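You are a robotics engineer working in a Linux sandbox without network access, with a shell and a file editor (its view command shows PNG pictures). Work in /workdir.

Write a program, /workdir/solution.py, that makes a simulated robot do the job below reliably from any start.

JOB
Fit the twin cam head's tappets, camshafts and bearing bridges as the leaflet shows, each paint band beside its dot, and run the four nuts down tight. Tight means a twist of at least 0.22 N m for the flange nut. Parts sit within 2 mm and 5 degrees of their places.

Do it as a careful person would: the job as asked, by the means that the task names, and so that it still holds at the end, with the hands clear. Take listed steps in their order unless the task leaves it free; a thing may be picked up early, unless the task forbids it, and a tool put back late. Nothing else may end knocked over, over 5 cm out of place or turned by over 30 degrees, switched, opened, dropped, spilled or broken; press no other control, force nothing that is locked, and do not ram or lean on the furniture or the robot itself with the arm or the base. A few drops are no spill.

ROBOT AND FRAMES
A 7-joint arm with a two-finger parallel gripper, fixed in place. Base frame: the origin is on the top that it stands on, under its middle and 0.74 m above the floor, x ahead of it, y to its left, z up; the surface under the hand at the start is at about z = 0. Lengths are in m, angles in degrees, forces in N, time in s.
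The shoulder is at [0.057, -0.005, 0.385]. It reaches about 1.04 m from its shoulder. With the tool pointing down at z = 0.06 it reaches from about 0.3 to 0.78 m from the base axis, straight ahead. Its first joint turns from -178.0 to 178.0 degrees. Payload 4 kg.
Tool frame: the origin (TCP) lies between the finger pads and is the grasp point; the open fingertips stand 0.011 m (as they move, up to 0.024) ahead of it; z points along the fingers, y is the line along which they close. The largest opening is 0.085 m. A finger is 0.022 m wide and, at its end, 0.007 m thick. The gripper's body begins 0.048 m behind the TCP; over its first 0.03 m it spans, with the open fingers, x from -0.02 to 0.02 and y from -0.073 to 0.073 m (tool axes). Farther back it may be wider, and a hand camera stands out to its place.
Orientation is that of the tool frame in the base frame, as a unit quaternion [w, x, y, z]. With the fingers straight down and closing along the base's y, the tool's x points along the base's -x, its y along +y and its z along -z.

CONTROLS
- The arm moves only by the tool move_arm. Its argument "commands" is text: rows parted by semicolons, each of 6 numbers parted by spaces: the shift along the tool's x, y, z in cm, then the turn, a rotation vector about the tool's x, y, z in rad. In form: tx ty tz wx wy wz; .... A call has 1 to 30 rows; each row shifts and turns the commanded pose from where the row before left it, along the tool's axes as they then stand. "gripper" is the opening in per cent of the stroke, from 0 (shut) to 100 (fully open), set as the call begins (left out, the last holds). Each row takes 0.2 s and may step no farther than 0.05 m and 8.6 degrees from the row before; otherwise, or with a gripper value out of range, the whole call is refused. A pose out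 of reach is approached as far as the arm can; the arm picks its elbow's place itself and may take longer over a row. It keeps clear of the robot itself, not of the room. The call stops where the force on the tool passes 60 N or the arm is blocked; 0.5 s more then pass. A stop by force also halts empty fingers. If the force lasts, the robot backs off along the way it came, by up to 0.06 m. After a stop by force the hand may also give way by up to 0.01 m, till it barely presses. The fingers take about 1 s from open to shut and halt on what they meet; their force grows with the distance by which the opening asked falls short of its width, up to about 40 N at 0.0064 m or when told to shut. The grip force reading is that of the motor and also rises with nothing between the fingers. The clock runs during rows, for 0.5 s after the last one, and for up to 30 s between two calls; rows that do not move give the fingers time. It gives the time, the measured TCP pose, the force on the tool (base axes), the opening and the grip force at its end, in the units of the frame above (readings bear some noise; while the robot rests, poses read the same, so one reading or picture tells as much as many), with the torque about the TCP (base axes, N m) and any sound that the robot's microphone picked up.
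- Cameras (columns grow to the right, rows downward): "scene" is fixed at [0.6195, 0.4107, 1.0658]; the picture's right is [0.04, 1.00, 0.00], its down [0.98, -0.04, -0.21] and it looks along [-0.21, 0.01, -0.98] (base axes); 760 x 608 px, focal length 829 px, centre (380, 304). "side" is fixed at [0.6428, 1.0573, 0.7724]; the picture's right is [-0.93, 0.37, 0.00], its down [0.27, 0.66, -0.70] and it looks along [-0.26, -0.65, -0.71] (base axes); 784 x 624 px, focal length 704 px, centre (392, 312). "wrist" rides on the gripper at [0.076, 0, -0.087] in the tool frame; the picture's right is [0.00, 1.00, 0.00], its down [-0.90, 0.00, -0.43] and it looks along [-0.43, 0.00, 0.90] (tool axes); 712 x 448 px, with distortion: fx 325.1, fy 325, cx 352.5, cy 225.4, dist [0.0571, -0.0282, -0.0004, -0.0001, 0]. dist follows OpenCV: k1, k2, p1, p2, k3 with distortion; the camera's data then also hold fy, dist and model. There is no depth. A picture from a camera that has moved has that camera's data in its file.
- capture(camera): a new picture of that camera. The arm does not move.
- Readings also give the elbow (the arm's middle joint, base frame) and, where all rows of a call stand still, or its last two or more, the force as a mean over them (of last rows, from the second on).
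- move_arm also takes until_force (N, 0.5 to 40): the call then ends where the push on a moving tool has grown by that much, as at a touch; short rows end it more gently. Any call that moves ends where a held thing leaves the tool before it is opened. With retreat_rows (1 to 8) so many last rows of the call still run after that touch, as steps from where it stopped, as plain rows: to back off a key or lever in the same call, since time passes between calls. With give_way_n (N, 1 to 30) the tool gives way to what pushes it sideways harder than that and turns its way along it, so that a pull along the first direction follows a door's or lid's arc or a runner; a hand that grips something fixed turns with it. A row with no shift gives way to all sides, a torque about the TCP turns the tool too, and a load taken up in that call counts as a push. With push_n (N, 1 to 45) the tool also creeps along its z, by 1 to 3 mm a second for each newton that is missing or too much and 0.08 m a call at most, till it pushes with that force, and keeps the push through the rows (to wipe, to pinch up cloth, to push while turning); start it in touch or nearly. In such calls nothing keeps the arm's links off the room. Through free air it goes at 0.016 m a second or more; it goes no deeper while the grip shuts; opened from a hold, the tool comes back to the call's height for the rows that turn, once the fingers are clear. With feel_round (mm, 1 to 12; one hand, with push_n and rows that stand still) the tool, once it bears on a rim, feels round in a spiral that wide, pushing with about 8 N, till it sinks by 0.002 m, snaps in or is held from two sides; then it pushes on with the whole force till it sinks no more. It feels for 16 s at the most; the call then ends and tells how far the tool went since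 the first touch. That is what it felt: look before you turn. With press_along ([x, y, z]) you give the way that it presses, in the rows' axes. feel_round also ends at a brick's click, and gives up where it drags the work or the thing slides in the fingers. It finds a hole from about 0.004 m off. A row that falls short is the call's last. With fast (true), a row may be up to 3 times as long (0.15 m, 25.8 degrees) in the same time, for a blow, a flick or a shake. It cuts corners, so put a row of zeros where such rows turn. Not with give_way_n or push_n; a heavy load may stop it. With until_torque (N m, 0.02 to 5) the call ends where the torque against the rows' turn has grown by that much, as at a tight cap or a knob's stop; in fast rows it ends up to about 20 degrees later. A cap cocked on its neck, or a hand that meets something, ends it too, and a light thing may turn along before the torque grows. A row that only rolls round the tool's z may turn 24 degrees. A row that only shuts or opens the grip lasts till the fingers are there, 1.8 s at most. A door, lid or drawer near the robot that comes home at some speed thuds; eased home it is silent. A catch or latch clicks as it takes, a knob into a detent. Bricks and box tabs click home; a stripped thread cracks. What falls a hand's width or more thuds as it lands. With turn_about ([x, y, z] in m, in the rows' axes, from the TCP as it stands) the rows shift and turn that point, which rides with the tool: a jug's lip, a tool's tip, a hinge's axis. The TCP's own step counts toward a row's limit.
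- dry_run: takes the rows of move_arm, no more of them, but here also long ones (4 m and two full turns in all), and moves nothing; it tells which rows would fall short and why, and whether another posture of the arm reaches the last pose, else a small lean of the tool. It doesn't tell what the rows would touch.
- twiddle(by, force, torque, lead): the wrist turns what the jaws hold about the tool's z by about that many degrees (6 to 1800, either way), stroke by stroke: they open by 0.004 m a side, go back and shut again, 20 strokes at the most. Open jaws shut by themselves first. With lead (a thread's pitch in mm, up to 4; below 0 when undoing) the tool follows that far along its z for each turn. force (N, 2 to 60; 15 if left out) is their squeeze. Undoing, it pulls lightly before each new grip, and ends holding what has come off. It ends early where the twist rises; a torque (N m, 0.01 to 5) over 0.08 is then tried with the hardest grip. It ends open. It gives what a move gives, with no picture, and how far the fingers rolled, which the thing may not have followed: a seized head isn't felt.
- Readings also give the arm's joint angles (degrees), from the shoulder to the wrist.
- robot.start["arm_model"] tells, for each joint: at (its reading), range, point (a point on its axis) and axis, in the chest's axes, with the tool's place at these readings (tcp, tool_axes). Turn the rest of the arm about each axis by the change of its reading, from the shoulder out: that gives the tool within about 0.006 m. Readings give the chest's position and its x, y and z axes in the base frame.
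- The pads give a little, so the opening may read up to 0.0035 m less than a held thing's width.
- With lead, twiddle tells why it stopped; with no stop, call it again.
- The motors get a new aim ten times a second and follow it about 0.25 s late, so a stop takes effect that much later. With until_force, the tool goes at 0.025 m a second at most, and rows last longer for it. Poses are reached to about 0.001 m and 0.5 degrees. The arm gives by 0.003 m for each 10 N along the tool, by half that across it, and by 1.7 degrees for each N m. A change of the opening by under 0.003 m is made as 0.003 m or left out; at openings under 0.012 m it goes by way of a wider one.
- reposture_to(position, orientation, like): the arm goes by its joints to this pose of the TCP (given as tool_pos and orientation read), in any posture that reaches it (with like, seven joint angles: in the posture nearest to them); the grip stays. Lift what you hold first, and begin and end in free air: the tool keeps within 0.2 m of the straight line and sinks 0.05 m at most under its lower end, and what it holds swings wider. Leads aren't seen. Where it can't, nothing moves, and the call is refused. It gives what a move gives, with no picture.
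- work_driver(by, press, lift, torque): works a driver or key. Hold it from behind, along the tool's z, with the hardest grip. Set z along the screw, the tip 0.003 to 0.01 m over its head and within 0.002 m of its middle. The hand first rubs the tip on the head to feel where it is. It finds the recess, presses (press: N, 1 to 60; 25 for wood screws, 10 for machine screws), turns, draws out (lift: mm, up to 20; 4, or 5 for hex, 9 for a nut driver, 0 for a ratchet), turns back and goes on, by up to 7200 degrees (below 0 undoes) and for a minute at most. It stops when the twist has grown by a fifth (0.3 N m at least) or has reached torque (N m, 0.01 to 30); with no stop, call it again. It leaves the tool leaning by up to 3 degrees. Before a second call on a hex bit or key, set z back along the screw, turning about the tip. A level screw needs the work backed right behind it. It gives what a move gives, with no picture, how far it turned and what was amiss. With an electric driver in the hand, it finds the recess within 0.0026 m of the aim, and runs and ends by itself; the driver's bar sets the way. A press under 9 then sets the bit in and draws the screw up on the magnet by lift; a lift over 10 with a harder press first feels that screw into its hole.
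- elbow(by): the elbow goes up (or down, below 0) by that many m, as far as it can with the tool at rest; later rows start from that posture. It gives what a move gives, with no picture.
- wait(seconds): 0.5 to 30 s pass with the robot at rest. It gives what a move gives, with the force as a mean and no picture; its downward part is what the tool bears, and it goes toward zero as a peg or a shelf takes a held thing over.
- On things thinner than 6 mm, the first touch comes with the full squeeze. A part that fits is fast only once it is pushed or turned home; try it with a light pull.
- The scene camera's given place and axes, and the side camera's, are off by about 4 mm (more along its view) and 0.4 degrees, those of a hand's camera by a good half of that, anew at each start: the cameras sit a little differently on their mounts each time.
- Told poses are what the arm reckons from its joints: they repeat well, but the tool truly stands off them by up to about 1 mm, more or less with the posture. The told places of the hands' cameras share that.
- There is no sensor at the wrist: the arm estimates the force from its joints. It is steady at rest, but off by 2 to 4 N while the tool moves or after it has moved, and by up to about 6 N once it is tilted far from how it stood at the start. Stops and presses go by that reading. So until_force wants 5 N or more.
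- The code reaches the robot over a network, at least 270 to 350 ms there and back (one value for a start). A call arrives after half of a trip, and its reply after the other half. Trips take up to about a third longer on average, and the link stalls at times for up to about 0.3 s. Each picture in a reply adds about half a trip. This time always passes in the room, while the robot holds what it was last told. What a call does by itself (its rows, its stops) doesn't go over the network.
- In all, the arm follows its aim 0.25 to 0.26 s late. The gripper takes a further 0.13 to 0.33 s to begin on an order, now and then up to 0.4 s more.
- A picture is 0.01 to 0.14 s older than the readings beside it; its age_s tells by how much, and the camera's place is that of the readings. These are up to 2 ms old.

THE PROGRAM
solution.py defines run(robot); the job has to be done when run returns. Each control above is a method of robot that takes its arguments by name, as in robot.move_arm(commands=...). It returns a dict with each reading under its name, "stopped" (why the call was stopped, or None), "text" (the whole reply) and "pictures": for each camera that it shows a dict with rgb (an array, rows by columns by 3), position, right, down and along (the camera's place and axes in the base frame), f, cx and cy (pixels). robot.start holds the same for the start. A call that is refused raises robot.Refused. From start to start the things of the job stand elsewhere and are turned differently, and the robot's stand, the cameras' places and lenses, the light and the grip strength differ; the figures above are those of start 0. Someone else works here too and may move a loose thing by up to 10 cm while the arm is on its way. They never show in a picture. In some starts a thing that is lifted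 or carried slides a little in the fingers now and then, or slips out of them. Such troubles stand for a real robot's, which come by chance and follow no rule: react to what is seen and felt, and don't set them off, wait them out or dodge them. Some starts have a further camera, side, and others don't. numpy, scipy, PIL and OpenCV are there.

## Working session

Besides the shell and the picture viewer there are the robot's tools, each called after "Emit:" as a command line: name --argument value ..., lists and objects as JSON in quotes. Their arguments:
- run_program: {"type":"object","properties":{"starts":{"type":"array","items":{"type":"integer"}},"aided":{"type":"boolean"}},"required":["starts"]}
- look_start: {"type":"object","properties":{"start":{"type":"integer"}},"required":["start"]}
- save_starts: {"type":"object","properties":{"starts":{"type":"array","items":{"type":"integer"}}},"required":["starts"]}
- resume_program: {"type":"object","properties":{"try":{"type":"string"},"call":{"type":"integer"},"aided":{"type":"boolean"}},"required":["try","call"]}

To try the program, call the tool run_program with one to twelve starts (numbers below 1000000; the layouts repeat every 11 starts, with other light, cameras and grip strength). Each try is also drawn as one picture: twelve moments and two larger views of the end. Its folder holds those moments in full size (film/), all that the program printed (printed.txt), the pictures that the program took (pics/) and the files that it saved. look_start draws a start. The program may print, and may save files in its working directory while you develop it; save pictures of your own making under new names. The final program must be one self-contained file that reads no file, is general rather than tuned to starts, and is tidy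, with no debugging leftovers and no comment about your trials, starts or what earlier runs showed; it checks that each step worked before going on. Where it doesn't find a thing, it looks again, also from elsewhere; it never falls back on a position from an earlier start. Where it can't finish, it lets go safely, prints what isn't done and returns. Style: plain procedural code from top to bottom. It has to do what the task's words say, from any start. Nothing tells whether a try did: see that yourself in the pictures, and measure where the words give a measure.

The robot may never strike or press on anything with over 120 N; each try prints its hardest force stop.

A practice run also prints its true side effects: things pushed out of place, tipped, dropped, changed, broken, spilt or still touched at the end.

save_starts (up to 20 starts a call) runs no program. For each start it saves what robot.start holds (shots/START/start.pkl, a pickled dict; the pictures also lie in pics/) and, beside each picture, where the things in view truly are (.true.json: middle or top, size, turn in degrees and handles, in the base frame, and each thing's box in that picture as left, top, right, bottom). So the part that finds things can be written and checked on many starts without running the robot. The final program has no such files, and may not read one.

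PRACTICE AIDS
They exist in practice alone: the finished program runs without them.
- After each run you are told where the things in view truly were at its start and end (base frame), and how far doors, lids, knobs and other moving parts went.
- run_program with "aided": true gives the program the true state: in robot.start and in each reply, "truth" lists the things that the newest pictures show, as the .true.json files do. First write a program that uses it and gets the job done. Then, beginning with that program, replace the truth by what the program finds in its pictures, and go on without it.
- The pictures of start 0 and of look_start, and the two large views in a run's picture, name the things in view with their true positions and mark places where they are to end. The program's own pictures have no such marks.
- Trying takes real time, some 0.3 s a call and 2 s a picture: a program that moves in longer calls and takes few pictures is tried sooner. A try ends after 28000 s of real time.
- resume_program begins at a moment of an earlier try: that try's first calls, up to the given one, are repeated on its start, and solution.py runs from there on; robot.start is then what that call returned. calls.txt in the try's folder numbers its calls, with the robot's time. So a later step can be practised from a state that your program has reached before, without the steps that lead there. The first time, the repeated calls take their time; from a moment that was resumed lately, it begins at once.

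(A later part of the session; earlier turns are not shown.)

```bash
cd /workdir && cat src/p2.py
```

```text
# ---------------------------------------------------------------- seeing

def told_pose(picture):
    u, _, v = np.linalg.svd(np.array([picture['right'], picture['down'], picture['along']], float).T)
    return vec(*picture['position']), u @ v


def camera_of(picture, on_hand):
    cam = SimpleNamespace(
        image=picture['rgb'].astype(np.float32), told=told_pose(picture),
        focus=vec(picture['f'], picture.get('fy', picture['f'])), centre=vec(picture['cx'], picture['cy']),
        dist=picture.get('dist', np.zeros(5)), on_hand=on_hand, tool=arm.pose)
    if on_hand:
        cam.image *= world.balance
        cam.image = masked(cam, finger_boxes(arm.pose, arm.gap), 0.0015)
    return cam


def snapshot(name='wrist'):
    """A new picture. The hand camera's told place is also the steadiest reading of the tool's pose."""
    picture = arm.robot.capture(camera=name)['pictures'][name]
    if name == 'wrist':
        pose = compose(told_pose(picture), inverse(arm.camera))
        arm.bias += 0.15 * (arm.pose[0] - pose[0])
        arm.pose = pose
        refine_aim()
    return camera_of(picture, name == 'wrist')


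def eye_of(cam):
    return compose(cam.told, world.mount) if cam.on_hand else cam.told


def project(cam, points):
    position, axes = eye_of(cam)
    local = (points - position) @ axes
    x, y = np.moveaxis(local[..., :2] / np.maximum(local[..., 2:], 0.005), -1, 0)
    k1, k2, p1, p2, k3 = cam.dist
    r = np.minimum(x * x + y * y, 2.0)
    gain = 1 + r * (k1 + r * (k2 + r * k3))
    bent = np.stack([x * gain + 2 * p1 * x * y + p2 * (r + 2 * x * x),
                     y * gain + 2 * p2 * x * y + p1 * (r + 2 * y * y)], -1)
    return np.clip(bent * cam.focus + cam.centre, -5000, 5000)


def masked(cam, boxes, margin=0.001):
    """The camera's image with NaN wherever it shows one of the boxes."""
    corners = np.stack(np.meshgrid(*[[-1, 1]] * 3), -1).reshape(-1, 3)
    mask = np.zeros(cam.image.shape[:2], np.uint8)
    for (centre, axes), half in boxes:
        outline = project(cam, centre + (corners * (half + margin)) @ axes.T)
        cv2.fillConvexPoly(mask, cv2.convexHull(outline.round().astype(np.int32)), 1)
    return np.where(mask[..., None] > 0, np.float32('nan'), cam.image)


def without(cam, boxes):
    return SimpleNamespace(**{**vars(cam), 'image': masked(cam, boxes)})


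def colours(cam, points):
    pixels = project(cam, points).astype(np.float32).reshape(-1, points.shape[-2], 2)
    values = cv2.remap(cam.image, pixels[..., 0], pixels[..., 1], cv2.INTER_LINEAR,
                       borderMode=cv2.BORDER_CONSTANT, borderValue=(np.nan,) * 3)
    return values.reshape(points.shape)


def tinge(rgb, name):
    """How blue, red, green or yellow the colours are, whatever their brightness."""
    r, g, b = np.moveaxis(rgb, -1, 0)
    lead = {'blue': np.minimum(b - r, 2.5 * (b - g)), 'red': r - np.maximum(g, b), 'green': g - np.maximum(r, 0.85 * b),
            'yellow': np.minimum(r, 1.15 * g) - b}[name]
    return lead / (r + g + b + 30)


def mean_colour(cam, points):
    values = colours(cam, points)
    values = values[np.isfinite(values[:, 0])]
    return np.median(values, 0) if len(values) > len(points) / 3 else np.full(3, np.nan)


def around(centre, radius, count=16):
    angles = np.arange(count) * 2 * np.pi / count
    return centre + radius * np.c_[np.cos(angles), np.sin(angles), 0 * angles]


# An outline is an array of rows: a point, its normal, its tangent, and the colour step that is
# expected along the normal (zeros where any step will do).
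ANY, LIGHTER, BRASS = vec(0, 0, 0), vec(0.58, 0.58, 0.58), vec(0.85, 0.2, -0.5)
LESS = {'blue': vec(0.75, 0.1, -0.65), 'red': vec(-0.7, 0.55, 0.45)}


def contour(points, normals, tangents, step=ANY):
    return np.stack(np.broadcast_arrays(points, normals, tangents, step), 1)


def circle(centre, radius, count, step=ANY):
    normals = around(0 * UP, 1.0, count)
    return contour(centre + radius * normals, normals, np.cross(UP, normals), step)


def segment(a, b, count, step=ANY):
    tangent = unit(b - a)
    return contour(np.linspace(a, b, count), np.cross(tangent, UP), tangent, step)


def band_colour(kind):
    return 'blue' if kind.startswith('inlet') else 'red'


def is_fitted(x, y):
    return any(norm(place[0][:2] - (x, y)) < 0.002 for _, place in world.fitted)


def head_outline(eye):
    """The head's holes, dots, stud ends and flanks as they show from eye, in the head's frame."""
    pieces = [circle(vec(x, 0, FACE), 0.009, 24, LIGHTER) for x in (-0.0545, 0.0545)]
    for side, colour, bore in ((1, 'blue', 0.01425), (-1, 'red', 0.0122)):
        y = side * CAM_LINE
        pieces.append(circle(vec(-0.012, side * 0.052, FACE), 0.0054, 24, LESS[colour]))
        pieces += [circle(vec(x, side * 0.052, FACE), 0.0044, 20, LIGHTER) for x in (-0.084, 0.084)]
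        pieces += [circle(vec(x, y, TAPPET_TOP), bore - 0.0004, 24) if is_fitted(x, y)
                   else circle(vec(x, y, FACE), bore, 24, LIGHTER) for x in BORES]
        pieces += [circle(vec(x, side * STUD_LINE, STUD_TOP), 0.0039, 16) for x in (-PEDESTAL, PEDESTAL)]
        if side * eye[1] < 0.035:
            pieces.append(segment(vec(-0.09, side * 0.0625, FACE), vec(0.09, side * 0.0625, FACE), 24))
    return np.vstack(pieces)


def camshaft_outline(kind, eye):
    """The shaft's flanks and the band's ends as they show from eye, in the shaft's frame."""
    along, paint = vec(1, 0, 0), LESS[band_colour(kind)]
    facing = unit(eye * [0, 1, 1])
    flank = np.cross(facing, along)
    bulge = 0.01 ** 2 / norm(eye[1:])
    pieces = []
    for side in (-1, 1):
        for a, b, radius in ((0, 0.012, 0.0101), (0.015, 0.026, 0.01), (0.044, 0.065, 0.01), (0.096, 0.11, 0.011)):
            xs = np.arange(a + 0.001, b, 0.002 if radius == 0.01 else 0.001)
            axis = np.outer(np.r_[-xs, xs], along)
            pieces.append(contour(axis + side * radius * flank + bulge * facing, side * flank, along))
        angles = np.linspace(-0.9, 0.9, 14)[:, None]
        radial = np.cos(angles) * facing + np.sin(angles) * flank
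        pieces.append(contour(side * 0.013 * along + 0.01 * radial, side * along, np.cross(along, radial), paint))
    return np.vstack(pieces)


def hidden(eye, points, boxes):
    """Which of the points have one of the boxes between them and the eye."""
    rays = eye - points
    blocked = np.zeros(len(points), bool)
    for (centre, axes), half in boxes:
        start, way = (points + 0.002 * unit(rays) - centre) @ axes, rays @ axes + 1e-12
        one, other = (-half - start) / way, (half - start) / way
        blocked |= np.maximum(np.minimum(one, other).max(1), 0) < np.minimum(np.maximum(one, other).min(1), 1)
    return blocked


def outline_of(kind, pose, cam):
    """The edges that the camera should see on a thing at this pose, in the base frame."""
    shape = 'head' if kind == 'head' else PARTS[kind].shape
    eye = compose(inverse(pose), eye_of(cam))[0]
    if shape == 'head':
        rows = head_outline(eye)
        boxes = deck_boxes((0 * UP, EYE)) + held_boxes(compose(inverse(pose), cam.tool))
        rows = rows[~hidden(eye, rows[:, 0], boxes)]
    elif shape == 'tappet':
        rows = circle(0 * UP, PARTS[kind].width / 2 - 0.0002, 48)
    elif shape == 'nut':
        corners, flange = around(0 * UP, 0.0075, 6), circle(-0.007 * UP, 0.0087, 36, -BRASS)
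        rows = np.vstack([circle(0 * UP, 0.0042, 24, BRASS), flange[(flange[:, 1] @ unit(eye) > -0.1) & (pose[0][2] < 0.03)]] + [
            segment(0.85 * a + 0.15 * b, 0.15 * a + 0.85 * b, 6) for a, b in zip(corners, np.roll(corners, -1, 0))])
    elif shape == 'bridge':
        rows = np.vstack([piece for side in (-1, 1) for piece in (
            circle(vec(side * STUD_LINE, 0, 0), 0.0042, 24),
            segment(side * vec(-0.05, -0.008, 0), side * vec(0.05, -0.008, 0), 30))])
    else:
        rows = camshaft_outline(kind, eye)
    rows[:, :3] = rows[:, :3] @ pose[1].T
    rows[:, 0] += pose[0]
    return rows


def find_edges(cam, rows, span):
    """Search along each normal for its edge.

    Returns the points whose search lay in view, how far off their edges are (in pixels, NaN where
    there is none), and by how many pixels a shift of the point along each axis would move the edge.
    """
    points, normals, tangents, steps = np.moveaxis(rows, 1, 0)
    rays = points - eye_of(cam)[0]
    across = unit(np.cross(tangents, rays))
    slope = np.sum(across * normals, 1)
    lever = across * (np.sign(slope) * cam.focus[0] / norm(rays))[:, None]
    offsets = np.linspace(-span, span, 21)
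    pixels = np.abs(slope) * cam.focus[0] / norm(rays)
    values = colours(cam, points[:, None] + normals[:, None] * offsets[:, None])
    seen = np.isfinite(values).all((1, 2)) & (np.abs(slope) > 0.3)
    if not seen.any():
        return points[seen], np.zeros(0), lever[seen]
    values, steps, pixels = values[seen], steps[seen], pixels[seen]
    spacing = pixels * span / 10
    change = gaussian_filter1d(values, max(0.7 / np.median(spacing), 0.7), axis=1, order=1, mode='nearest')
    strength = np.where(norm(steps)[:, None] > 0, np.sum(change * steps[:, None], 2), norm(change))
    best = np.argmax(strength * (1 - 0.4 * (offsets / span) ** 2), 1)
    index = np.clip(best, 1, 19)
    before, peak, after = (strength[np.arange(len(index)), index + k] for k in (-1, 0, 1))
    place = index - 10 + np.clip(0.5 * (before - after) / np.minimum(before - 2 * peak + after, -1e-6), -2, 2)
    found = (best > 1) & (best < 19) & (peak / spacing > 4)
    return points[seen], np.where(found, place * spacing, np.nan), lever[seen]


def robust_solve(matrix, misses, limit, prior, offset):
    """Least squares with Tukey's weights; prior and offset hold the unknowns near their first guess."""
    matrix, misses = matrix[np.isfinite(misses)], misses[np.isfinite(misses)]
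    step = np.zeros(len(prior))
    for width in limit * vec(3, 2, 1.4, 1, 1):
        weights = np.maximum(1 - ((misses - matrix @ step) / width) ** 2, 0) ** 2
        normal = matrix.T @ (matrix * weights[:, None]) + np.diag(prior ** -2.0)
        step = np.linalg.solve(normal, matrix.T @ (weights * misses) - offset / prior ** 2)
    return step, np.linalg.inv(normal)


def freedom(x=0.0, y=0.0, z=0.0, roll=0.0, pitch=0.0, yaw=0.0):
    return np.maximum(vec(x, y, z, roll, pitch, yaw), 1e-7)


FLAT = freedom(x=0.01, y=0.01, yaw=0.1)


def fit(kind, pose, cams, free=FLAT, spans=(0.004, 0.002, 0.0012), frame=None):
    """Pull a thing's outline onto the edges in the pictures, as far as free allows along frame's axes."""
    frame = pose[1] if frame is None else frame
    total = np.zeros(6)
    for span in spans:
        found = [find_edges(cam, outline_of(kind, pose, cam), span) for cam in cams]
        points, misses, levers = (np.concatenate(column) for column in zip(*found))
        matrix = np.c_[levers @ frame, np.cross(points - pose[0], levers) @ frame]
        step, spread = robust_solve(matrix, misses, max(600 * span, 1.2), free, total)
        pose = pose[0] + frame @ step[:3], turned(frame @ step[3:]) @ pose[1]
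        total += step
    agree = np.abs(np.nan_to_num(misses, nan=9) - matrix @ step) < 1.0
    return SimpleNamespace(kind=kind, pose=pose, shift=total, spread=np.sqrt(np.diag(spread)), count=agree.sum(),
                           share=agree.sum() / max(len(agree), 1), match=edge_match(kind, pose, cams[-1]))


def calibrate(head, cams):
    """Refine the hand camera's mounting and the head's pose together, from views turned differently."""
    prior = np.r_[0.01, 0.01, 0.1, 0.003, 0.003, 0.007, [0.4 * DEG] * 3]
    total = np.zeros(9)
    for span in (0.007, 0.005, 0.003, 0.002, 0.0015, 0.0012):
        rows, misses = [], []
        for cam in cams:
            points, miss, levers = find_edges(cam, outline_of('head', head, cam), span)
            eye, axes = eye_of(cam)
            rows.append(np.c_[levers[:, :2], np.cross(points - head[0], levers)[:, 2],
                              -levers @ axes, -np.cross(points - eye, levers) @ axes])
            misses.append(miss)
        step, _ = robust_solve(np.vstack(rows), np.concatenate(misses), max(900 * span, 1.2), prior, total)
        head = head[0] + vec(*step[:2], 0), head[1] @ spin(step[2])
        world.mount = compose(world.mount, (step[3:6], turned(step[6:])))
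        total += step
    return head


def plan_view(cam, centre, half, cell):
    """The picture as it would look from straight above the level of centre, and each cell's place."""
    steps = np.arange(-half, half, cell)
    places = centre + np.stack(np.meshgrid(steps, steps, [0.0]), -1)[:, :, 0]
    return colours(cam, places), places


def peaks(score, least, apart, most):
    """Indices of the highest local maxima of a score map."""
    score = np.nan_to_num(score).astype(np.float32)
    size = 2 * int(apart) + 1
    rows, columns = np.nonzero((score >= cv2.dilate(score, np.ones((size, size), np.uint8))) & (score > least))
    order = np.argsort(-score[rows, columns])[:most]
    return list(zip(rows[order], columns[order]))


def paint_spots(flat, places, colour, radius, least, most=10):
    """The middles of patches of this colour and size that stand out from what is around them."""
    cell = places[0, 1, 0] - places[0, 0, 0]
    amount = np.nan_to_num(tinge(flat, colour)).astype(np.float32)
    score = cv2.GaussianBlur(amount, None, 0.55 * radius / cell) - cv2.GaussianBlur(amount, None, 1.6 * radius / cell)
    return [places[index] for index in peaks(score, least, radius / cell, most)]


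def round_spots(flat, places, radius, least, most):
    """The middles of circles of this radius, from the directions of the edges around them."""
    cell = places[0, 1, 0] - places[0, 0, 0]
    smooth = cv2.GaussianBlur(flat, None, 0.8)
    slope = (cv2.Sobel(smooth, -1, 1, 0) + 1j * cv2.Sobel(smooth, -1, 0, 1)) / 8
    field = np.nan_to_num((slope ** 2).sum(2) / ((np.abs(slope) ** 2).sum(2) + 3.0 ** 2))
    steps = np.arange(-int(radius / cell) - 3, int(radius / cell) + 4)
    grid = steps + 1j * steps[:, None]
    ring = np.exp(-0.5 * ((np.abs(grid) - radius / cell) / 0.7) ** 2)
    kernel = ring * np.exp(2j * np.angle(grid)) / ring.sum()
    score = sum(cv2.filter2D(side(field).astype(np.float32), -1, side(kernel)) for side in (np.real, np.imag))
    return [places[index] for index in peaks(score, least, radius / cell / 2, most)]


def edge_match(kind, pose, cam, width=0.0009):
    """How well the picture's colour steps line up with the outline at this pose, from 0 to 1."""
    points, normals, tangents, _ = np.moveaxis(outline_of(kind, pose, cam), 1, 0)
    a, b, c, d = colours(cam, points + width * np.stack([normals, -normals, tangents, -tangents]))
    across, along = norm(a - b), norm(c - d)
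    scores = np.maximum(across - along, 0) / (across + 15)
    return np.nansum(scores) / max(np.isfinite(scores).sum(), 24)


def head_in(cam, centre, half):
    """The head's pose from its two dots and its holes, or None."""
    flat, places = plan_view(cam, vec(*centre[:2], FACE), half, 0.001 if half < 0.35 else 0.002)
    best = None
    reds = paint_spots(flat, places, 'red', 0.0055, 0.03, 30)
    for blue in paint_spots(flat, places, 'blue', 0.0055, 0.03, 40):
        for red in reds:
            if abs(norm(blue - red) - 0.104) < 0.008:
                axes = spin(heading(blue - red) - np.pi / 2)
                pose = (blue + red) / 2 - axes @ vec(-0.012, 0, FACE), axes
                found = fit('head', pose, [cam], freedom(x=0.01, y=0.01, z=0.008, yaw=0.1), (0.005, 0.004, 0.003, 0.002))
                if found.count > 50 and found.match > 0.4 and (best is None or found.count > best.count):
                    best = found
    return best and at_height(best.pose, 0)


def tray_in(cam, colour):
    """The middle of the tray of this colour, from a picture of the whole table, or None."""
    flat, places = plan_view(cam, vec(0.3, 0.15, 0.006), 0.8, 0.004)
    mask = (tinge(flat, colour) > (0.14 if colour == 'blue' else 0.07)) & (norm(places - SHOULDER * [1, 1, 0]) < 0.98)
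    mask = cv2.morphologyEx(mask.astype(np.uint8), cv2.MORPH_CLOSE, np.ones((9, 9), np.uint8))
    best, middle = 0.012, None
    for patch in cv2.findContours(mask, cv2.RETR_EXTERNAL, cv2.CHAIN_APPROX_SIMPLE)[0]:
        (column, row), sides, _ = cv2.minAreaRect(patch)
        area = cv2.contourArea(patch) * 0.004 ** 2
        if area > best and max(sides) * 0.004 < 0.33 and min(sides) * 0.004 > 0.09:
            best, middle = area, places[0, 0] + 0.004 * vec(column, row, 0)
    return middle


def guesses_in(cam, kind, centre, half):
    """Rough poses at which the picture may show a part of this kind."""
    part = PARTS[kind]
    cell = np.clip(0.8 * norm(eye_of(cam)[0] - centre) / cam.focus[0], 0.0005, 0.001)
    proud = 0.008 * UP * (part.shape == 'camshaft')
    flat, places = plan_view(cam, centre + proud, half, cell)
    if part.shape == 'tappet':
        return [(p, EYE) for p in round_spots(flat, places, part.width / 2, 0.35, 14)]
    if part.shape == 'bridge':
        holes = round_spots(flat, places, 0.0043, 0.35, 24)
        return [((a + b) / 2, spin(heading(a - b))) for k, a in enumerate(holes) for b in holes[:k]
                if abs(norm(a - b) - 2 * STUD_LINE) < 0.005]
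    if part.shape == 'nut':
        spots = [p for p in round_spots(flat, places, 0.0043, 0.25, 24)
                 if tinge(mean_colour(cam, around(p, 0.0055)), 'yellow') > 0.03]
        yaws = np.arange(0, 60, 6) * DEG
    else:
        spots = [p - proud for p in paint_spots(flat, places, band_colour(kind), 0.012, 0.08, 4)]
        yaws = np.arange(0, 180, 2) * DEG
    return [max(((p, spin(yaw)) for yaw in yaws), key=lambda pose: edge_match(kind, pose, cam)) for p in spots]


def looks_like(kind, pose, cam):
    """Whether the colours at this pose are those of the part."""
    shape = PARTS[kind].shape
    if shape == 'nut':
        return tinge(mean_colour(cam, around(pose[0], 0.0056)), 'yellow') > 0.02
    if shape == 'camshaft':
        band, bare = (mean_colour(cam, pose[0] + 0.009 * UP + np.outer(xs, pose[1][:, 0]))
                      for xs in (np.linspace(-0.01, 0.01, 9), vec(-24, -21, -18, 18, 21, 24) / 1000))
        return tinge(band, band_colour(kind)) > 0.12 > tinge(bare, band_colour(kind))
    top = mean_colour(cam, around(pose[0], 0.005 if shape == 'bridge' else 0.008))
    grey = tinge(top, 'blue') < (0.17 if kind == 'exhaust tappet' else 0.08) and tinge(top, 'green') < 0.08 and tinge(top, 'yellow') < 0.1
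    return grey and (kind == 'exhaust tappet' or top.mean() > 70)


def convincing(thing, cam):
    least = 0.33 if PARTS[thing.kind].shape == 'camshaft' else 0.52
    return thing.count > 24 and thing.share > 0.65 and thing.match > least and looks_like(thing.kind, thing.pose, cam)


def sprocket_first(pose, cam):
    """The camshaft's pose with x towards its black sprocket, or None if its ends do not tell."""
    disc = vec(0.124, 0, 0) + around(0 * UP, 0.018, 24)[:, [2, 0, 1]]
    poses = [spun(pose, yaw) for yaw in (0, np.pi)]
    paint = mean_colour(cam, around(pose[0] + 0.009 * UP, 0.004)).max()
    shades = [mean_colour(cam, p + disc[disc[:, 2] > 0] @ axes.T).max() / paint for p, axes in poses]
    one, other = np.nan_to_num(shades, nan=0.27)
    return poses[int(other < one)] if min(one, other) < min(0.75 * max(one, other), 0.271) else None


def parts_in(cam, kind, centre, half):
    """The parts of this kind that lie within half of centre, at its height."""
    found = [fit(kind, pose, [cam], spans=(0.005, 0.003, 0.002, 0.0015))
             for pose in guesses_in(cam, kind, centre, half)]
    kept = []
    for thing in sorted(found, key=lambda thing: -thing.match):
        if convincing(thing, cam) and all(norm(thing.pose[0] - other.pose[0]) > 0.014 for other in kept):
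            if PARTS[kind].shape == 'camshaft':
                thing.pose = sprocket_first(thing.pose, cam)
            if thing.pose:
                kept.append(thing)
    return kept


def driver_in(cam, centre, half):
    """Boxes around the red handle of the nut driver, which stands tall among the parts."""
    flat, places = plan_view(cam, vec(*centre[:2], 0.1), half, 0.002)
    mask = (tinge(flat, 'red') > 0.2).astype(np.uint8)
    boxes = []
    for patch in cv2.findContours(mask, cv2.RETR_EXTERNAL, cv2.CHAIN_APPROX_SIMPLE)[0]:
        (column, row), sides, angle = cv2.minAreaRect(patch)
        if 0.045 < max(sides) * 0.002 < 0.12 and min(sides) * 0.002 > 0.008:
            pose = places[0, 0] + 0.002 * vec(column, row, 0), spin((angle + 90 * (sides[1] > sides[0])) * DEG)
            boxes += [box(pose, (-0.05, 0.05), (-0.011, 0.011), (-0.015, 0.01)),
                      box(pose, (-0.013, 0.013), (-0.013, 0.013), (-0.1, -0.065))]
    return boxes
```

```bash
cd /workdir && cat src/p3.py
```

```text
# ---------------------------------------------------------------- finding things

def viewpoint(target, distance, roll):
    """A pose in reach from which the hand camera has the target in the middle of its clear view."""
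    for lean in np.arange(0, 60, 4) * DEG:
        axes = attitude(heading(target - SHOULDER) + roll, lean * vec(np.cos(roll), -np.sin(roll)))
        pose = aloft((target - axes @ (CAMERA + distance * SIGHT), axes))
        if in_reach(pose):
            break
    return drawn_in(pose)


def look_at(target, distance, roll=None):
    if roll is None:
        roll = np.clip(wrist_roll(), -140 * DEG, 140 * DEG)
    travel(viewpoint(target, distance, roll))
    return snapshot()


def search_spots(near):
    """Places along the row of trays and head, nearest first. The leaflet's easel stands beside that row."""
    ends = [tray for tray in world.trays.values() if tray is not None]
    spots = [world.head[0] + share * (end - world.head[0]) for end in ends for share in (0.3, 1.0)]
    return sorted(spots, key=lambda spot: norm(spot - near))


def head_spots():
    """Where to look for the head, and from how far: high enough to clear the easel where it is a guess."""
    if world.head:
        yield world.head[0], 0.28
    seen = head_in(snapshot('scene'), vec(0.3, 0.2, 0), 0.65)
    if seen:
        yield seen[0], 0.28
    travel(at_height(arm.aim, 0.37))
    for angle in (40, 0, 80, -40):
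        yield 0.45 * spin(angle * DEG)[:, 0], 0.42


def find_head():
    """Look for the head where it was, then where the fixed camera has it, then everywhere."""
    for spot, distance in head_spots():
        for roll in (None, 0.0):
            cam = look_at(vec(*spot[:2], FACE), distance, roll)
            seen = head_in(cam, spot, 0.8 * distance)
            if seen:
                world.head = seen
                return True
    return False


def track_head(cam):
    """Update the head's pose from a picture. Tells whether it showed about where it was."""
    for free, spans in ((freedom(x=0.0004, y=0.0004, yaw=0.1 * DEG), (0.002, 0.0015, 0.0012)),
                        (FLAT, (0.005, 0.003, 0.002, 0.0012))):
        seen = fit('head', world.head, [cam], free, spans)
        if seen.count > 35 and seen.share > 0.6:
            world.head = seen.pose
            return True
    return False


def learn_camera():
    """Measure how the hand camera sits on its mount, and its colour cast, from three views of the head."""
    for _ in range(3):
        if not find_head():
            return False
        first = 1 if wrist_roll() > 0 else -1
        cams = [look_at(world.head[0] + FACE * UP, 0.21, first * roll * DEG) for roll in (120, 0, -120)]
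        mount = world.mount
        world.head = calibrate(world.head, cams)
        checks = [fit('head', world.head, [cam]) for cam in cams]
        if all(check.share > 0.65 and norm(check.shift[:3]) < 0.001 for check in checks):
            metal = np.nanmean([mean_colour(cam, around(world.head[0] + FACE * UP, 0.012)) for cam in cams], 0)
            world.balance = (metal.mean() / metal).astype(np.float32)
            return True
        world.mount = mount
    return False


def in_plain_view(cam, point):
    return np.isfinite(colours(cam, around(point, 0.018))).all()


def rolls_across(spot):
    """The wrist's two rolls that lay the picture's long side from the head to the spot, nearest first."""
    yaw = heading(spot - world.head[0]) - heading(spot - SHOULDER)
    rolls = [np.clip(wrap(yaw + side * np.pi / 2), -150 * DEG, 150 * DEG) for side in (-1, 1)]
    return sorted(rolls, key=lambda roll: abs(roll - wrist_roll()))


def survey(spot, kinds, side=0):
    """Look down on a spot and note the loose parts and the driver around it."""
    cam = without(look_at(vec(*spot[:2], 0.02), 0.33, rolls_across(spot)[side]), head_boxes())
    found = [thing for kind in kinds for thing in parts_in(cam, kind, vec(*spot[:2], PARTS[kind].rest), 0.2)]
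    world.loose = found + [
        old for old in world.loose
        if not (old.kind in kinds and np.abs(old.pose[0] - spot)[:2].max() < 0.17 and in_plain_view(cam, old.pose[0]))
        and all(norm(old.pose[0] - new.pose[0]) > 0.014 for new in found)]
    world.driver = driver_in(cam, spot, 0.22) or world.driver


def loose(kind):
    return [thing for thing in world.loose if thing.kind == kind]


def survey_tray(colour):
    spot = world.trays[colour]
    if spot is not None:
        survey(spot, [kind for kind, part in PARTS.items() if part.tray == colour])


def find_trays():
    cam = snapshot('scene')
    for colour in world.trays:
        spot = tray_in(cam, colour)
        if spot is not None:
            world.trays[colour] = spot


def find_part(kind, near):
    """Search for a loose part of this kind: where it was last, on its tray, then everywhere."""
    if near is not None:
        survey(near, PARTS, 1)
    if not loose(kind):
        find_trays()
        survey_tray(PARTS[kind].tray)
    for spot in search_spots(arm.pose[0] if near is None else near):
        for side in (0, 1):
            if not loose(kind):
                survey(spot, PARTS, side)
    return bool(loose(kind))


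# ---------------------------------------------------------------- planning

def opening(kind):
    return PARTS[kind].width + PARTS[kind].play


def grips_of(kind):
    """Poses of the tool in a part's own frame, each with the price of its lean."""
    part = PARTS[kind]
    shaft = part.shape == 'camshaft'
    for pitch in np.arange(-24, 25, 3) * DEG:
        for roll in np.arange(-36, 37, 3) * DEG if shaft else [0.0]:
            for side in (0, np.pi) if shaft else [0.0]:
                bite = part.bite - (0 if shaft else 0.004 * abs(np.tan(pitch)))
                axes = attitude(side, (pitch, 0))
                position = vec(0.008 * shaft, 0, -bite) - tip_length(part.width) * axes[:, 2]
                rolled = turned([roll, 0, 0])
                yield (rolled @ position, rolled @ axes), 14 * np.hypot(pitch, roll)


def turns_of(pose, count):
    return [spun(pose, k * 2 * np.pi / count) for k in range(count)]


def workable(tool):
    return in_reach(tool) and in_reach(aloft(tool)) and abs(roll_of(tool)) < 160 * DEG


def room_at(tool, gap, points):
    return min(clearance(raised(tool, up), gap, points) for up in (0, 0.012, 0.025))


def plan_for(thing, place):
    """The cheapest way to take the thing and set it at the place on the head, or None."""
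    kind = thing.kind
    others = [part for other in world.loose if other is not thing for part in part_boxes(other.kind, other.pose)]
    clutter, deck = top_points(others + world.driver + head_boxes()), top_points(deck_boxes(world.head))
    symmetry = {'tappet': 24, 'nut': 6, 'bridge': 2, 'camshaft': 1}[PARTS[kind].shape]
    places = turns_of(place, 24 if kind == 'nut' else symmetry)
    options, now = [], wrist_roll()
    for grip, price in grips_of(kind):
        takes = [(pose, compose(pose, grip)) for pose in turns_of(thing.pose, symmetry)]
        takes = [(pose, tool, roll_of(tool)) for pose, tool in takes if workable(tool)]
        puts = [(pose, compose(world.head, compose(pose, grip))) for pose in places] if takes else []
        for put, tool in puts:
            if workable(tool):
                view = max(put[0][:2] @ (tool[1][:, 0] @ world.head[1])[:2], 0.0)
                roll = roll_of(tool)
                options += [(price + 25 * view + 0.5 * (abs(first - now) + abs(roll - first)),
                             grip, take, take_tool, put, tool) for take, take_tool, first in takes]
    rooms, refused = {}, set()
    for least in (0.004, 0.002, 0.0005):
        for _, grip, take, take_tool, put, put_tool in sorted(options, key=lambda option: option[0]):
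            ends = put_tool, take_tool
            for tool, gap, points in zip(ends, (PARTS[kind].width + RELEASE, opening(kind)), (deck, clutter)):
                if id(tool) not in rooms:
                    rooms[id(tool)] = room_at(tool, gap, points)
            if any(rooms[id(tool)] < least or id(tool) in refused for tool in ends):
                continue
            refused.update(id(tool) for tool in ends if not feasible(aloft(tool), raised(tool, -0.005)))
            if not any(id(tool) in refused for tool in ends):
                return SimpleNamespace(grip=grip, take=take, put=put)
    return None


# ---------------------------------------------------------------- picking and placing

def holding():
    return arm.gap > PARTS[world.kind].width - 0.005


def pick(thing, plan):
    """Take the thing as planned. Tells whether it is in the hand."""
    kind, pose, cams = thing.kind, plan.take, []
    free = freedom(x=0.005, y=0.005, z=0.0005, yaw=0.05 * (PARTS[kind].shape != 'tappet'))
    if not travel(aloft(compose(pose, plan.grip))):
        return False
    for height in (0.036, 0.0):
        cams.append(snapshot())
        seen = fit(kind, pose, cams, free, (0.006, 0.003, 0.002, 0.0012))
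        if not convincing(seen, cams[-1]) or norm(seen.shift[:3]) > 0.008:
            return False
        pose = at_height(seen.pose, pose[0][2]) if abs(seen.shift[2]) < 0.002 else seen.pose
        if height and move(raised(compose(pose, plan.grip), height)):
            return False
    if lower_to(compose(pose, plan.grip)) > 0.003:
        return False
    set_jaws(0)
    if abs(arm.gap - PARTS[kind].width) > 0.0025:
        set_jaws(opening(kind))
        return False
    world.kind, world.held = kind, compose(inverse(arm.pose), pose)
    return True


def measure_held(cam, least=0.0):
    """Update where the part sits in the fingers, if that has changed by more than least."""
    free = freedom(x=0.002, y=0.0003, z=0.0005, pitch=0.005)
    seen = fit(world.kind, compose(cam.tool, world.held), [cam], free)
    if seen.count > 14 and seen.share > 0.7 and norm(seen.shift[:3]) > least:
        world.held = compose(inverse(cam.tool), seen.pose)


def tool_for(put):
    return compose(compose(world.head, put), inverse(world.held))


def insert(put):
    """Lower the held part to its place on the head. Tells whether it got there."""
    part = PARTS[world.kind]
    for _ in range(3):
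        if not travel(aloft(tool_for(put))) or not holding():
            return False
        cam = snapshot()
        measure_held(cam)
        if not track_head(cam):
            if find_head():
                continue
            return False
        move(raised(tool_for(put), part.entry + 0.012))
        cam = snapshot()
        if not holding():
            return False
        measure_held(cam, 0.0015)
        if not track_head(cam):
            continue
        goal = tool_for(put)
        move(raised(goal, part.entry + 0.005))
        if lower_to(goal, 8) < part.slack or lower_to(goal, 18) < part.slack or feel_in(goal) < part.slack:
            return True
    return False


def let_go():
    set_jaws(PARTS[world.kind].width + RELEASE)
    world.held = None
    move(raised(arm.aim, 0.035))


def height_over(kind, place):
    """How far a part stands above its place on the head, or None if it does not show there."""
    cam = snapshot()
    world.fitted.append((kind, place))
    track_head(cam)
    world.fitted.pop()
    free = freedom(x=0.0003, y=0.0003, z=0.005, yaw=1.0 * (kind == 'nut'))
    seen = fit(kind, compose(world.head, place), [cam], free, (0.006, 0.003, 0.002, 0.0012))
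    return seen.shift[2] if seen.count > 15 and seen.share > 0.55 else None


def fit_part(kind, place):
    """Fetch a loose part of this kind and set it at its place on the head."""
    near = None
    for _ in range(3):
        if not loose(kind) and not find_part(kind, near):
            return False
        if abs(arm.gap - opening(kind)) > 0.002:
            set_jaws(opening(kind))
        thing = min(loose(kind), key=lambda thing: norm(thing.pose[0] - world.head[0]))
        near, plan = thing.pose[0], plan_for(thing, place)
        world.loose = [other for other in world.loose if other is not thing]
        if plan and pick(thing, plan):
            if insert(plan.put):
                let_go()
                height_over(kind, plan.put)
                world.fitted.append((kind, plan.put))
                return True
            elif holding():
                tool = compose(plan.take, inverse(world.held))
                travel(aloft(tool))
                move(raised(tool, 0.036))
                lower_to(tool)
                let_go()
            world.held = None
        survey(near, PARTS)
    return False


# ---------------------------------------------------------------- the nuts

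def find_nut(guess):
    """Where the nut stands on its stud and how its flats are turned, or None."""
    cam = snapshot()
    guess = max((spun(guess, yaw * DEG) for yaw in range(0, 60, 6)), key=lambda pose: edge_match('nut', pose, cam))
    seen = fit('nut', guess, [cam], freedom(x=0.003, y=0.003, yaw=0.3), (0.003, 0.002, 0.0012, 0.001))
    return seen.pose if seen.count > 20 and seen.share > 0.6 else None


def grip_on(nut):
    """The tool's pose on two flats of the nut, with the wrist wound back for a stroke."""
    yaw = yaw_and_lean(arm.aim[1])[0] + ROLL - wrist_roll()
    yaw -= (yaw - heading(nut[1][:, 0])) % (60 * DEG)
    return nut[0] + UP * (tip_length(PARTS['nut'].width) - PARTS['nut'].bite), attitude(yaw)


def on_flats():
    return abs(arm.gap - 0.0129) < 0.0009


def stroke():
    """Turn the gripped nut as far as the wrist goes. Tells whether it resisted till its corners spread the jaws."""
    if roll_by(-ROLL - wrist_roll(), -0.001, until_torque=0.22):
        for _ in range(10):
            if on_flats() and wrist_roll() > -ROLL - 10 * DEG:
                roll_by(-4 * DEG, 0)
    return not on_flats() and arm.gap > PARTS['nut'].width


def run_down(place):
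    """Turn the nut down its stud, stroke by stroke, and tighten it. Tells whether it is tight."""
    nut, deeper, tight = compose(world.head, place), 0.0, False
    for _ in range(18):
        roll_by(roll_of(grip_on(nut)) - wrist_roll(), 0.005)
        nut = find_nut(nut)
        if nut is None:
            return False
        move(raised(grip_on(nut), -deeper))
        set_jaws(0)
        if on_flats():
            before = wrist_roll()
            tight = stroke()
            angle = wrist_roll() - before
            nut = spun(at_height(nut, max(nut[0][2] + PITCH * angle / (2 * np.pi), NUT_TOP)), angle)
        if not tight and not on_flats():
            deeper += 0.0008 if arm.gap < PARTS['nut'].width else -0.0008
        set_jaws(opening('nut'))
        if tight:
            break
    move(raised(arm.aim, 0.035))
    world.fitted[-1] = 'nut', at_height(place, nut[0][2])
    height_over('nut', at_height(compose(inverse(world.head), nut), NUT_TOP))
    return tight


# ---------------------------------------------------------------- the job

def steps():
    """The leaflet's steps: each part and its place on the head."""
    sides = ('inlet', CAM_LINE), ('exhaust', -CAM_LINE)
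    for side, y in sides:
        for x in BORES:
            yield side + ' tappet', (vec(x, y, TAPPET_TOP), EYE)
    for side, y in sides:
        yield side + ' camshaft', (vec(0, y, SADDLE), EYE)
    for x in (-PEDESTAL, PEDESTAL):
        yield 'bridge', (vec(x, 0, BRIDGE_TOP), spin(90 * DEG))
    for x in (-PEDESTAL, PEDESTAL):
        for y in (-STUD_LINE, STUD_LINE):
            yield 'nut', (vec(x, y, STUD_TOP - LEAD_IN + NUT_HEIGHT), EYE)


def do_job(todo):
    if not learn_camera():
        return
    find_trays()
    for colour in ('green', 'blue'):
        survey_tray(colour)
    while todo:
        kind, place = todo[0]
        if not fit_part(kind, place) or kind == 'nut' and not run_down(place):
            return
        todo.pop(0)


def run(robot):
    arm.robot, arm.bias = robot, np.zeros(3)
    take_reading(robot.start)
    camera = told_pose(robot.start['pictures']['wrist'])
    arm.camera = CAMERA, arm.pose[1].T @ camera[1]
    arm.bias = arm.pose[0] - compose(camera, inverse(arm.camera))[0]
    take_reading(robot.start)
    reset_aim()
    vars(world).update(head=None, fitted=[], loose=[], driver=[], trays={'blue': None, 'green': None},
                       kind=None, held=None, mount=(np.zeros(3), EYE), balance=np.ones(3, np.float32))
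    todo = list(steps())
    do_job(todo)
    move(at_height(arm.aim, 0.25))
    for kind, place in todo:
        print('Not done: the %s at x = %.0f mm, y = %.0f mm on the head.' % (kind, *1000 * place[0][:2]))
```

```bash
cd /workdir && cat dev/build.py dev/tail.py dev/lib.py dev/x_drop.py dev/smoke.py dev/pics.py; nproc; free -g
```

```text
import sys,re
src=''.join(open('/workdir/src/%s.py'%f).read() for f in ('p1','p2','p3'))
def dev_source(extra=''):
    names=set(re.findall(r'^def (\w+)',src,re.M))
    enter=[n for n in 'learn_camera find_head survey find_part fit_part pick insert run_down tighten put_back seat recover stand_up'.split() if n in names]
    exit_=[n for n in 'fit parts_in plan_for head_in tray_in calibrate height_over find_nut lower_to feel_in'.split() if n in names]
    return src+'\nTRACE_ENTER=%r\nTRACE_EXIT=%r\n'%(enter,exit_)+open('/workdir/dev/tail.py').read()+extra
if __name__=='__main__':
    if sys.argv[1:]==['final']: out=src
    else: out=dev_source(''.join('\n'+open(f).read() for f in sys.argv[1:]))
    compile(out,'solution','exec'); open('/workdir/solution.py','w').write(out); print(len(out.split('\n')),'lines')


# ================================================================ development only
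import pickle, time, traceback, warnings, sys
warnings.simplefilter('ignore')
np.set_printoptions(precision=1, suppress=True, linewidth=220)
DEV = SimpleNamespace(log=None, n=0, pic=0, clock=0, depth=0, replay=False)
def log(*a):
    print('  ' * DEV.depth + ' '.join(str(x) for x in a), file=DEV.log, flush=True)
def show(v):
    if isinstance(v, tuple) and len(v) == 2 and isinstance(v[1], np.ndarray) and v[1].shape == (3, 3):
        if v[1][2, 2] < 0:
            y, l = yaw_and_lean(v[1]); return '<%s y%.1f l%s>' % (v[0] * 1000, y / DEG, l / DEG)
        return '<%s y%.1f>' % (v[0] * 1000, heading(v[1][:, 0]) / DEG)
    if isinstance(v, SimpleNamespace):
        if hasattr(v, 'share'):
            return '{%s %s n%d s%.2f m%.2f d%s %s}' % (v.kind, show(v.pose), v.count, v.share, v.match, v.shift[:3] * 1000, v.shift[3:] / DEG)
        if hasattr(v, 'image'): return 'pic%s' % getattr(v, 'n', '?')
        return '{' + ' '.join('%s=%s' % (k, show(x)) for k, x in vars(v).items()) + '}'
    if isinstance(v, np.ndarray): return str(v * 1000)
    if isinstance(v, (float, np.floating)): return '%.4f' % v
    if isinstance(v, dict): return '..'
    if isinstance(v, list): return '[' + ' '.join(show(x) for x in v[:4]) + ']'
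    return str(v)
class Spy:
    def __init__(self, robot):
        self.robot = robot; self.start = robot.start; self.Refused = robot.Refused
        self.f = open('replies.pkl', 'wb') if not DEV.replay else None
        self.keep('start', {}, robot.start)
    def keep(self, name, kw, r):
        if self.f:
            q = dict(r); q['pictures'] = {k: dict(p, rgb=cv2.imencode('.png', p['rgb'], [cv2.IMWRITE_PNG_COMPRESSION, 1])[1]) for k, p in (r.get('pictures') or {}).items()}
            pickle.dump((name, kw, q), self.f); self.f.flush()
    def __getattr__(self, name):
        def call(**kw):
            r = getattr(self.robot, name)(**kw); DEV.n += 1
            self.keep(name, kw, r)
            if name == 'dry_run':
                if 'every row is in reach' not in r['text']: log('#%d dry' % DEV.n, r['text'][:90].replace('\n', ' '))
                return r
            if name == 'capture': DEV.pic += 1
            else: DEV.clock = r['clock']; DEV.last = r
            return r
        return call
_follow = follow
def follow(poses, **kw):
    out = _follow(poses, **kw); r = DEV.last
    skip = ('chest', 'elbow', 'orientation', 'joint', 'clock', 'tool_pos', 'wrist_force', 'torque', 'finger_gap', 'gripper_force', 'mean force')
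    log('#%d t%.1f %dr %s e%s F%s T%.2f g%.1f/%.0f j7 %.0f' % (DEV.n, r['clock'], len(poses), show(arm.pose), (arm.pose[0] - poses[-1][0]) * 1000, arm.force, arm.twist, arm.gap * 1000, r['gripper_force'], arm.last_joint / DEG),
        ' '.join('%s=%s' % (k, show(v)) for k, v in kw.items() if k != 'touching'), ' ; '.join(l[:110] for l in r['text'].split('\n') if not l.startswith(skip)))
    return out
_snapshot = snapshot
def snapshot(name='wrist'):
    before = arm.pose
    cam = _snapshot(name); cam.n = DEV.n
    log('#%d pic %s settle%s e%s' % (DEV.n, name, (arm.pose[0] - before[0]) * 1000, (arm.pose[0] - arm.aim[0]) * 1000))
    if not DEV.replay:
        pickle.dump((DEV.n, {k: v for k, v in vars(world).items()}, {k: v for k, v in vars(arm).items() if k != 'robot'}), DEV.states); DEV.states.flush()
    return cam
def traced(name, enter=True):
    f = globals()[name]
    def g(*a, **kw):
        caller = sys._getframe(1).f_code.co_name
        if name == 'fit' and caller in ('<listcomp>', 'parts_in', 'head_in'): return f(*a, **kw)
        if enter: log('>', name, *[show(x) for x in a]); DEV.depth += 1
        try: out = f(*a, **kw)
        finally: DEV.depth -= enter
        if name in ('parts_in', 'driver_in') and not out: return out
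        log('<', name, caller if name == 'fit' else '', show(out))
        return out
    globals()[name] = g
for _n in TRACE_ENTER: traced(_n)
for _n in TRACE_EXIT: traced(_n, False)
_run = run
def run(robot):
    DEV.log = DEV.log or open('log.txt', 'w'); t0 = time.time()
    if not DEV.replay: DEV.states = open('states.pkl', 'wb')
    try:
        _run(Spy(robot))
    except Exception:
        log(traceback.format_exc()); print(traceback.format_exc()[-600:])
    log('END mount', world.mount[0] * 1000, turn_of(world.mount[1]) / DEG * 10, 'balance', world.balance * 100)
    print('robot time %.0f, calls %d, pics %d, real %.0f' % (DEV.clock, DEV.n, DEV.pic, time.time() - t0))
import pickle, glob, json, time
for f in ('p1','p2','p3'): exec(compile(open('/workdir/src/%s.py'%f).read(),f,'exec'))
np.set_printoptions(precision=4, suppress=True, linewidth=200)
def load(f): return pickle.load(open(f,'rb'))
arm.bias=np.zeros(3); world.mount=(np.zeros(3),np.eye(3)); world.balance=np.ones(3,np.float32); world.fitted=[]; world.held=None
def truth_of(s):
    T={}
    for f in glob.glob(f'/workdir/shots/{s}/pics/*.true.json'):
        for t in json.load(open(f))['things']: T[(t['name'],tuple(t['centre']))]=t
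    return list(T.values())
def draw(cam,things,name=None,sc=2):
    im=np.nan_to_num(cam.image,nan=128).clip(0,255).astype(np.uint8)[:,:,::-1]; im=cv2.resize(im,None,fx=sc,fy=sc,interpolation=cv2.INTER_CUBIC)
    for k,pose in things:
        for u,v in project(cam,outline_of(k,pose,cam)[:,0]): cv2.circle(im,(int(round((u+.5)*sc-.5)),int(round((v+.5)*sc-.5))),1,(0,255,255),-1)
    if name: cv2.imwrite(name,im)
    return im
def cam_from(f,gap=None):
    p=load(f); arm.pose=(p['p'],p['R']); arm.gap=p.get('gap',0.0852) if gap is None else gap
    return camera_of(p,True)
def stream(f):
    out=[]
    with open(f,'rb') as h:
        while True:
            try: out.append(pickle.load(h))
            except EOFError: return out
import warnings; warnings.simplefilter('ignore')
_cache={}
def run_data(run):
    if run not in _cache: _cache[run]=(stream('/workdir/runs/%s/replies.pkl'%run),{s[0]:s for s in stream('/workdir/runs/%s/states.pkl'%run)})
    return _cache[run]
def decoded(p): return dict(p,rgb=cv2.imdecode(p['rgb'],cv2.IMREAD_COLOR))
def at(run,n):
    """restore world/arm as at picture n and return its cam"""
    R,S=run_data(run); vars(world).update(S[n][1]); vars(arm).update(S[n][2])
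    name,p=list(R[n][2]['pictures'].items())[0]
    return camera_of(decoded(p),name=='wrist')
def raw(run,n): return list(map(decoded,run_data(run)[0][n][2]['pictures'].values()))[0]['rgb']
def sheet(ims,cols,name='/workdir/w/a.png'):
    H=max(i.shape[0] for i in ims);W=max(i.shape[1] for i in ims)
    ims=[cv2.copyMakeBorder(i,0,H-i.shape[0],0,W-i.shape[1],0) for i in ims]
    while len(ims)%cols: ims.append(np.zeros_like(ims[0]))
    cv2.imwrite(name,np.vstack([np.hstack(ims[k:k+cols]) for k in range(0,len(ims),cols)]))
def sh(t): return '{%s %s y%.1f n%d s%.2f m%.2f d%s %s}'%(t.kind,(t.pose[0]*1000).round(1),heading(t.pose[1][:,0])/DEG,t.count,t.share,t.match,(t.shift[:3]*1000).round(1),(t.shift[3:]/DEG).round(1))
def do_job(todo):
    rng = np.random.default_rng(int(arm.robot.start['pictures']['scene']['rgb'].sum()) % 100000)
    learn_camera(); find_trays()
    for colour in ('green', 'blue'): survey_tray(colour)
    dropped = []
    order = ['inlet tappet', 'nut', 'exhaust tappet', 'nut', 'bridge', ['inlet camshaft', 'exhaust camshaft'][rng.integers(2)]]
    for kind in order:
        if not loose(kind): continue
        place = [p for k, p in todo if k == kind][0]
        set_jaws(opening(kind))
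        thing = min(loose(kind), key=lambda thing: norm(thing.pose[0] - world.head[0]))
        plan = plan_for(thing, place)
        world.loose = [other for other in world.loose if other is not thing]
        if not (plan and pick(thing, plan)): continue
        a, b = aloft(arm.aim), aloft(tool_for(plan.put))
        s = rng.uniform(0.15, 0.9)
        yaw, lean = yaw_and_lean(a[1])
        lean = lean + vec(rng.uniform(-35, 35), rng.uniform(-35, 35)) * DEG * (0.4 if 'cam' in kind else 1)
        p = a[0] + s * (b[0] - a[0])
        travel(drawn_in((p + 0.01 * UP, attitude(yaw, lean))))
        set_jaws(0.05); world.held = None
        move((arm.aim[0], attitude(yaw)))
        look_at(vec(*p[:2], 0.02), 0.33)
        truth = arm.robot.capture(camera='wrist')['truth']; truth = truth['things'] if isinstance(truth, dict) else truth
        name = {'nut': 'flange nut', 'bridge': 'bearing bridge'}.get(kind, kind)
        known = [t.pose[0] for t in loose(kind)] + [d[1] for d in dropped if d[0] == kind]
        new = [t for t in truth if t['name'] == name and all(norm(vec(*t['centre'][:2]) - k[:2]) > 0.012 for k in known)]
        log('DROP', kind, 'from', show(p), 'truth', new)
        if not new: continue
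        c = vec(*new[0]['centre']); dropped.append((kind, c))
        cams = []
        first = 1 if wrist_roll() > 0 else -1
        for roll in (110, 0, -110):
            cams.append(look_at(c, 0.2, first * roll * DEG).n)
        low = raised(arm.aim, 0)
        axes = arm.aim[1]; low = (c - axes @ (CAMERA + 0.15 * unit(vec(-0.35, 0, 0.94))), axes)
        pts = top_points(head_boxes() + world.driver + [b for t in world.loose for b in part_boxes(t.kind, t.pose)])
        if min(clearance(raised(low, u), 0.05, pts) for u in (0, .03, .06)) > 0.012 and in_reach(low):
            move(aloft(low), low); cams.append(snapshot().n); move(aloft(low))
        log('VIEWS', kind, list(c), cams)
    todo.clear()
"""Kinematic smoke test: real code paths, ideal perception results."""
import sys,os,pickle,numpy as np
sys.path.insert(0,'/workdir/dev'); import build
os.makedirs('/workdir/w/smoke',exist_ok=True); os.chdir('/workdir/w/smoke')
G={'__name__':'sol'}; exec(compile(build.dev_source(),'solution','exec'),G); globals().update({k:v for k,v in G.items() if not k.startswith('__')})
import json,glob
S=int(sys.argv[1]); st=pickle.load(open(f'/workdir/shots/{S}/start.pkl','rb'))
T={}
for f in glob.glob(f'/workdir/shots/{S}/pics/*.true.json'):
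    for t in json.load(open(f))['things']: T[(t['name'],tuple(t['centre']))]=t
T=list(T.values()); h=[t for t in T if t['name']=='twin cam head'][0]; H=(vec(*h['centre'][:2],0),spin(h['yaw']*DEG))
L=[]
for t in T:
    k={'bearing bridge':'bridge','flange nut':'nut'}.get(t['name'],t['name'])
    if k in PARTS:
        A=spin((t['yaw']+90*(k=='bridge')+30*(k=='nut'))*DEG); L.append(SimpleNamespace(kind=k,pose=(vec(*t['centre'][:2],PARTS[k].rest)-0.008*A[:,0]*('cam' in k),A)))
N=[t for t in L if t.kind=='nut']
if len(N)>1: L.append(SimpleNamespace(kind='nut',pose=(2*N[-1].pose[0]-N[-2].pose[0],N[0].pose[1])))
class Fake:
    Refused=Exception; start=st
    def __init__(s):
        w,x,y,z=st['orientation']; s.P=(vec(*st['tool_pos']),Rotation.from_quat([x,y,z,w]).as_matrix()); s.gap=.085; s.t=0; s.j=st['joint angles'][6]*DEG; s.turns=0; s.tw=0
        s.rel=(CAMERA,s.P[1].T@told_pose(st['pictures']['wrist'])[1])
    def dry_run(s,commands):
        assert len(commands.split(';'))<=30; return {'text':'every row is in reach'}
    def capture(s,camera):
        p=dict(st['pictures'][camera]); s.t+=.55
        if camera=='wrist': c=compose(s.P,s.rel); p['position']=c[0]; p['right'],p['down'],p['along']=c[1].T
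        return {'pictures':{camera:p},'text':''}
    def move_arm(s,commands,gripper=None,**kw):
        rows=[np.array(r.split(),float) for r in commands.split(';')]; assert len(rows)<=30; stopped=None
        if gripper is not None:
            s.t+=1.2; s.gap=gripper*STROKE/100
            if gripper==0:
                near=[t for t in L if norm(t.pose[0]-s.P[0])<.035]
                s.gap=PARTS[near[0].kind].width if near else .013
                if near: L[:]=[t for t in L if t is not near[0]]; s.turns=0
        for v in rows:
            pure=not np.any(np.abs(v[:5])>1e-5)
            assert norm(v[:3])<=5 and norm(v[3:])<=(24 if pure else 8.6)*DEG,v
            r0=roll_of(s.P); s.P=compose(s.P,(v[:3]/100,turned(v[3:]))); s.j+=wrap(roll_of(s.P)-r0)*.75; s.t+=.2*max(1,abs(v[5])/DEG/12)
            assert abs(s.j)<176*DEG,s.j/DEG
            if s.gap<.014 and pure: s.turns+=v[5]
            s.tw=min(max(0,s.turns/DEG-2180)*.023,.5)
            if s.gap<.0135 and s.turns>2200*DEG: s.gap=.014
            if s.tw>kw.get('until_torque',9): stopped='twist as was asked'; s.turns=2180*DEG; s.tw=0; s.gap=.013; break
        s.t+=.85; x,y,z,w=Rotation.from_matrix(s.P[1]).as_quat()
        return dict(st,tool_pos=s.P[0],orientation=[w,x,y,z],finger_gap=s.gap,clock=s.t,stopped=stopped,text='',pictures={},torque=[0,0,s.tw],**{'joint angles':[0]*6+[s.j/DEG]})
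def ideal(name,f):
    real=G[name]
    def g(*a,**k): return f(real(*a,**k),*a,**k)
    G[name]=g
def good(kind,pose): return SimpleNamespace(kind=kind,pose=pose,shift=np.zeros(6),spread=np.zeros(6),count=200,share=1,match=1)
G['head_in']=lambda *a:H; G['calibrate']=lambda *a:H
ideal('fit',lambda r,kind,pose,*a,**k:good(kind,pose)); ideal('convincing',lambda *a:True); ideal('mean_colour',lambda *a:np.full(3,100.))
G['parts_in']=lambda cam,kind,c,half:[good(t.kind,t.pose) for t in L if t.kind==kind and norm(t.pose[0]-c)<half]
G['DEV'].replay=True
G['run'](Fake())
# usage: pics.py run cols scale n[@x0,y0,x1,y1] ...   -> w/a.png
import sys
exec(open('/workdir/dev/lib.py').read())
run,cols,sc=sys.argv[1],int(sys.argv[2]),float(sys.argv[3]); ims=[]
for a in sys.argv[4:]:
    r=run
    if ':' in a: r,a=a.split(':')
    n,*c=a.split('@'); im=raw(r,int(n))[:,:,::-1]
    if c: x0,y0,x1,y1=map(int,c[0].split(',')); im=im[y0:y1,x0:x1]
    im=cv2.resize(im,None,fx=sc,fy=sc,interpolation=cv2.INTER_CUBIC if sc>1 else cv2.INTER_AREA)
    cv2.putText(im,(r[9:]+' ' if r!=run else '')+n,(4,16),0,.55,(0,255,255),2); ims.append(im)
sheet(ims,cols)
2
               total        used        free      shared  buff/cache   available
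Mem:               3           0           3           0           0           3
Swap:              0           0           0
```

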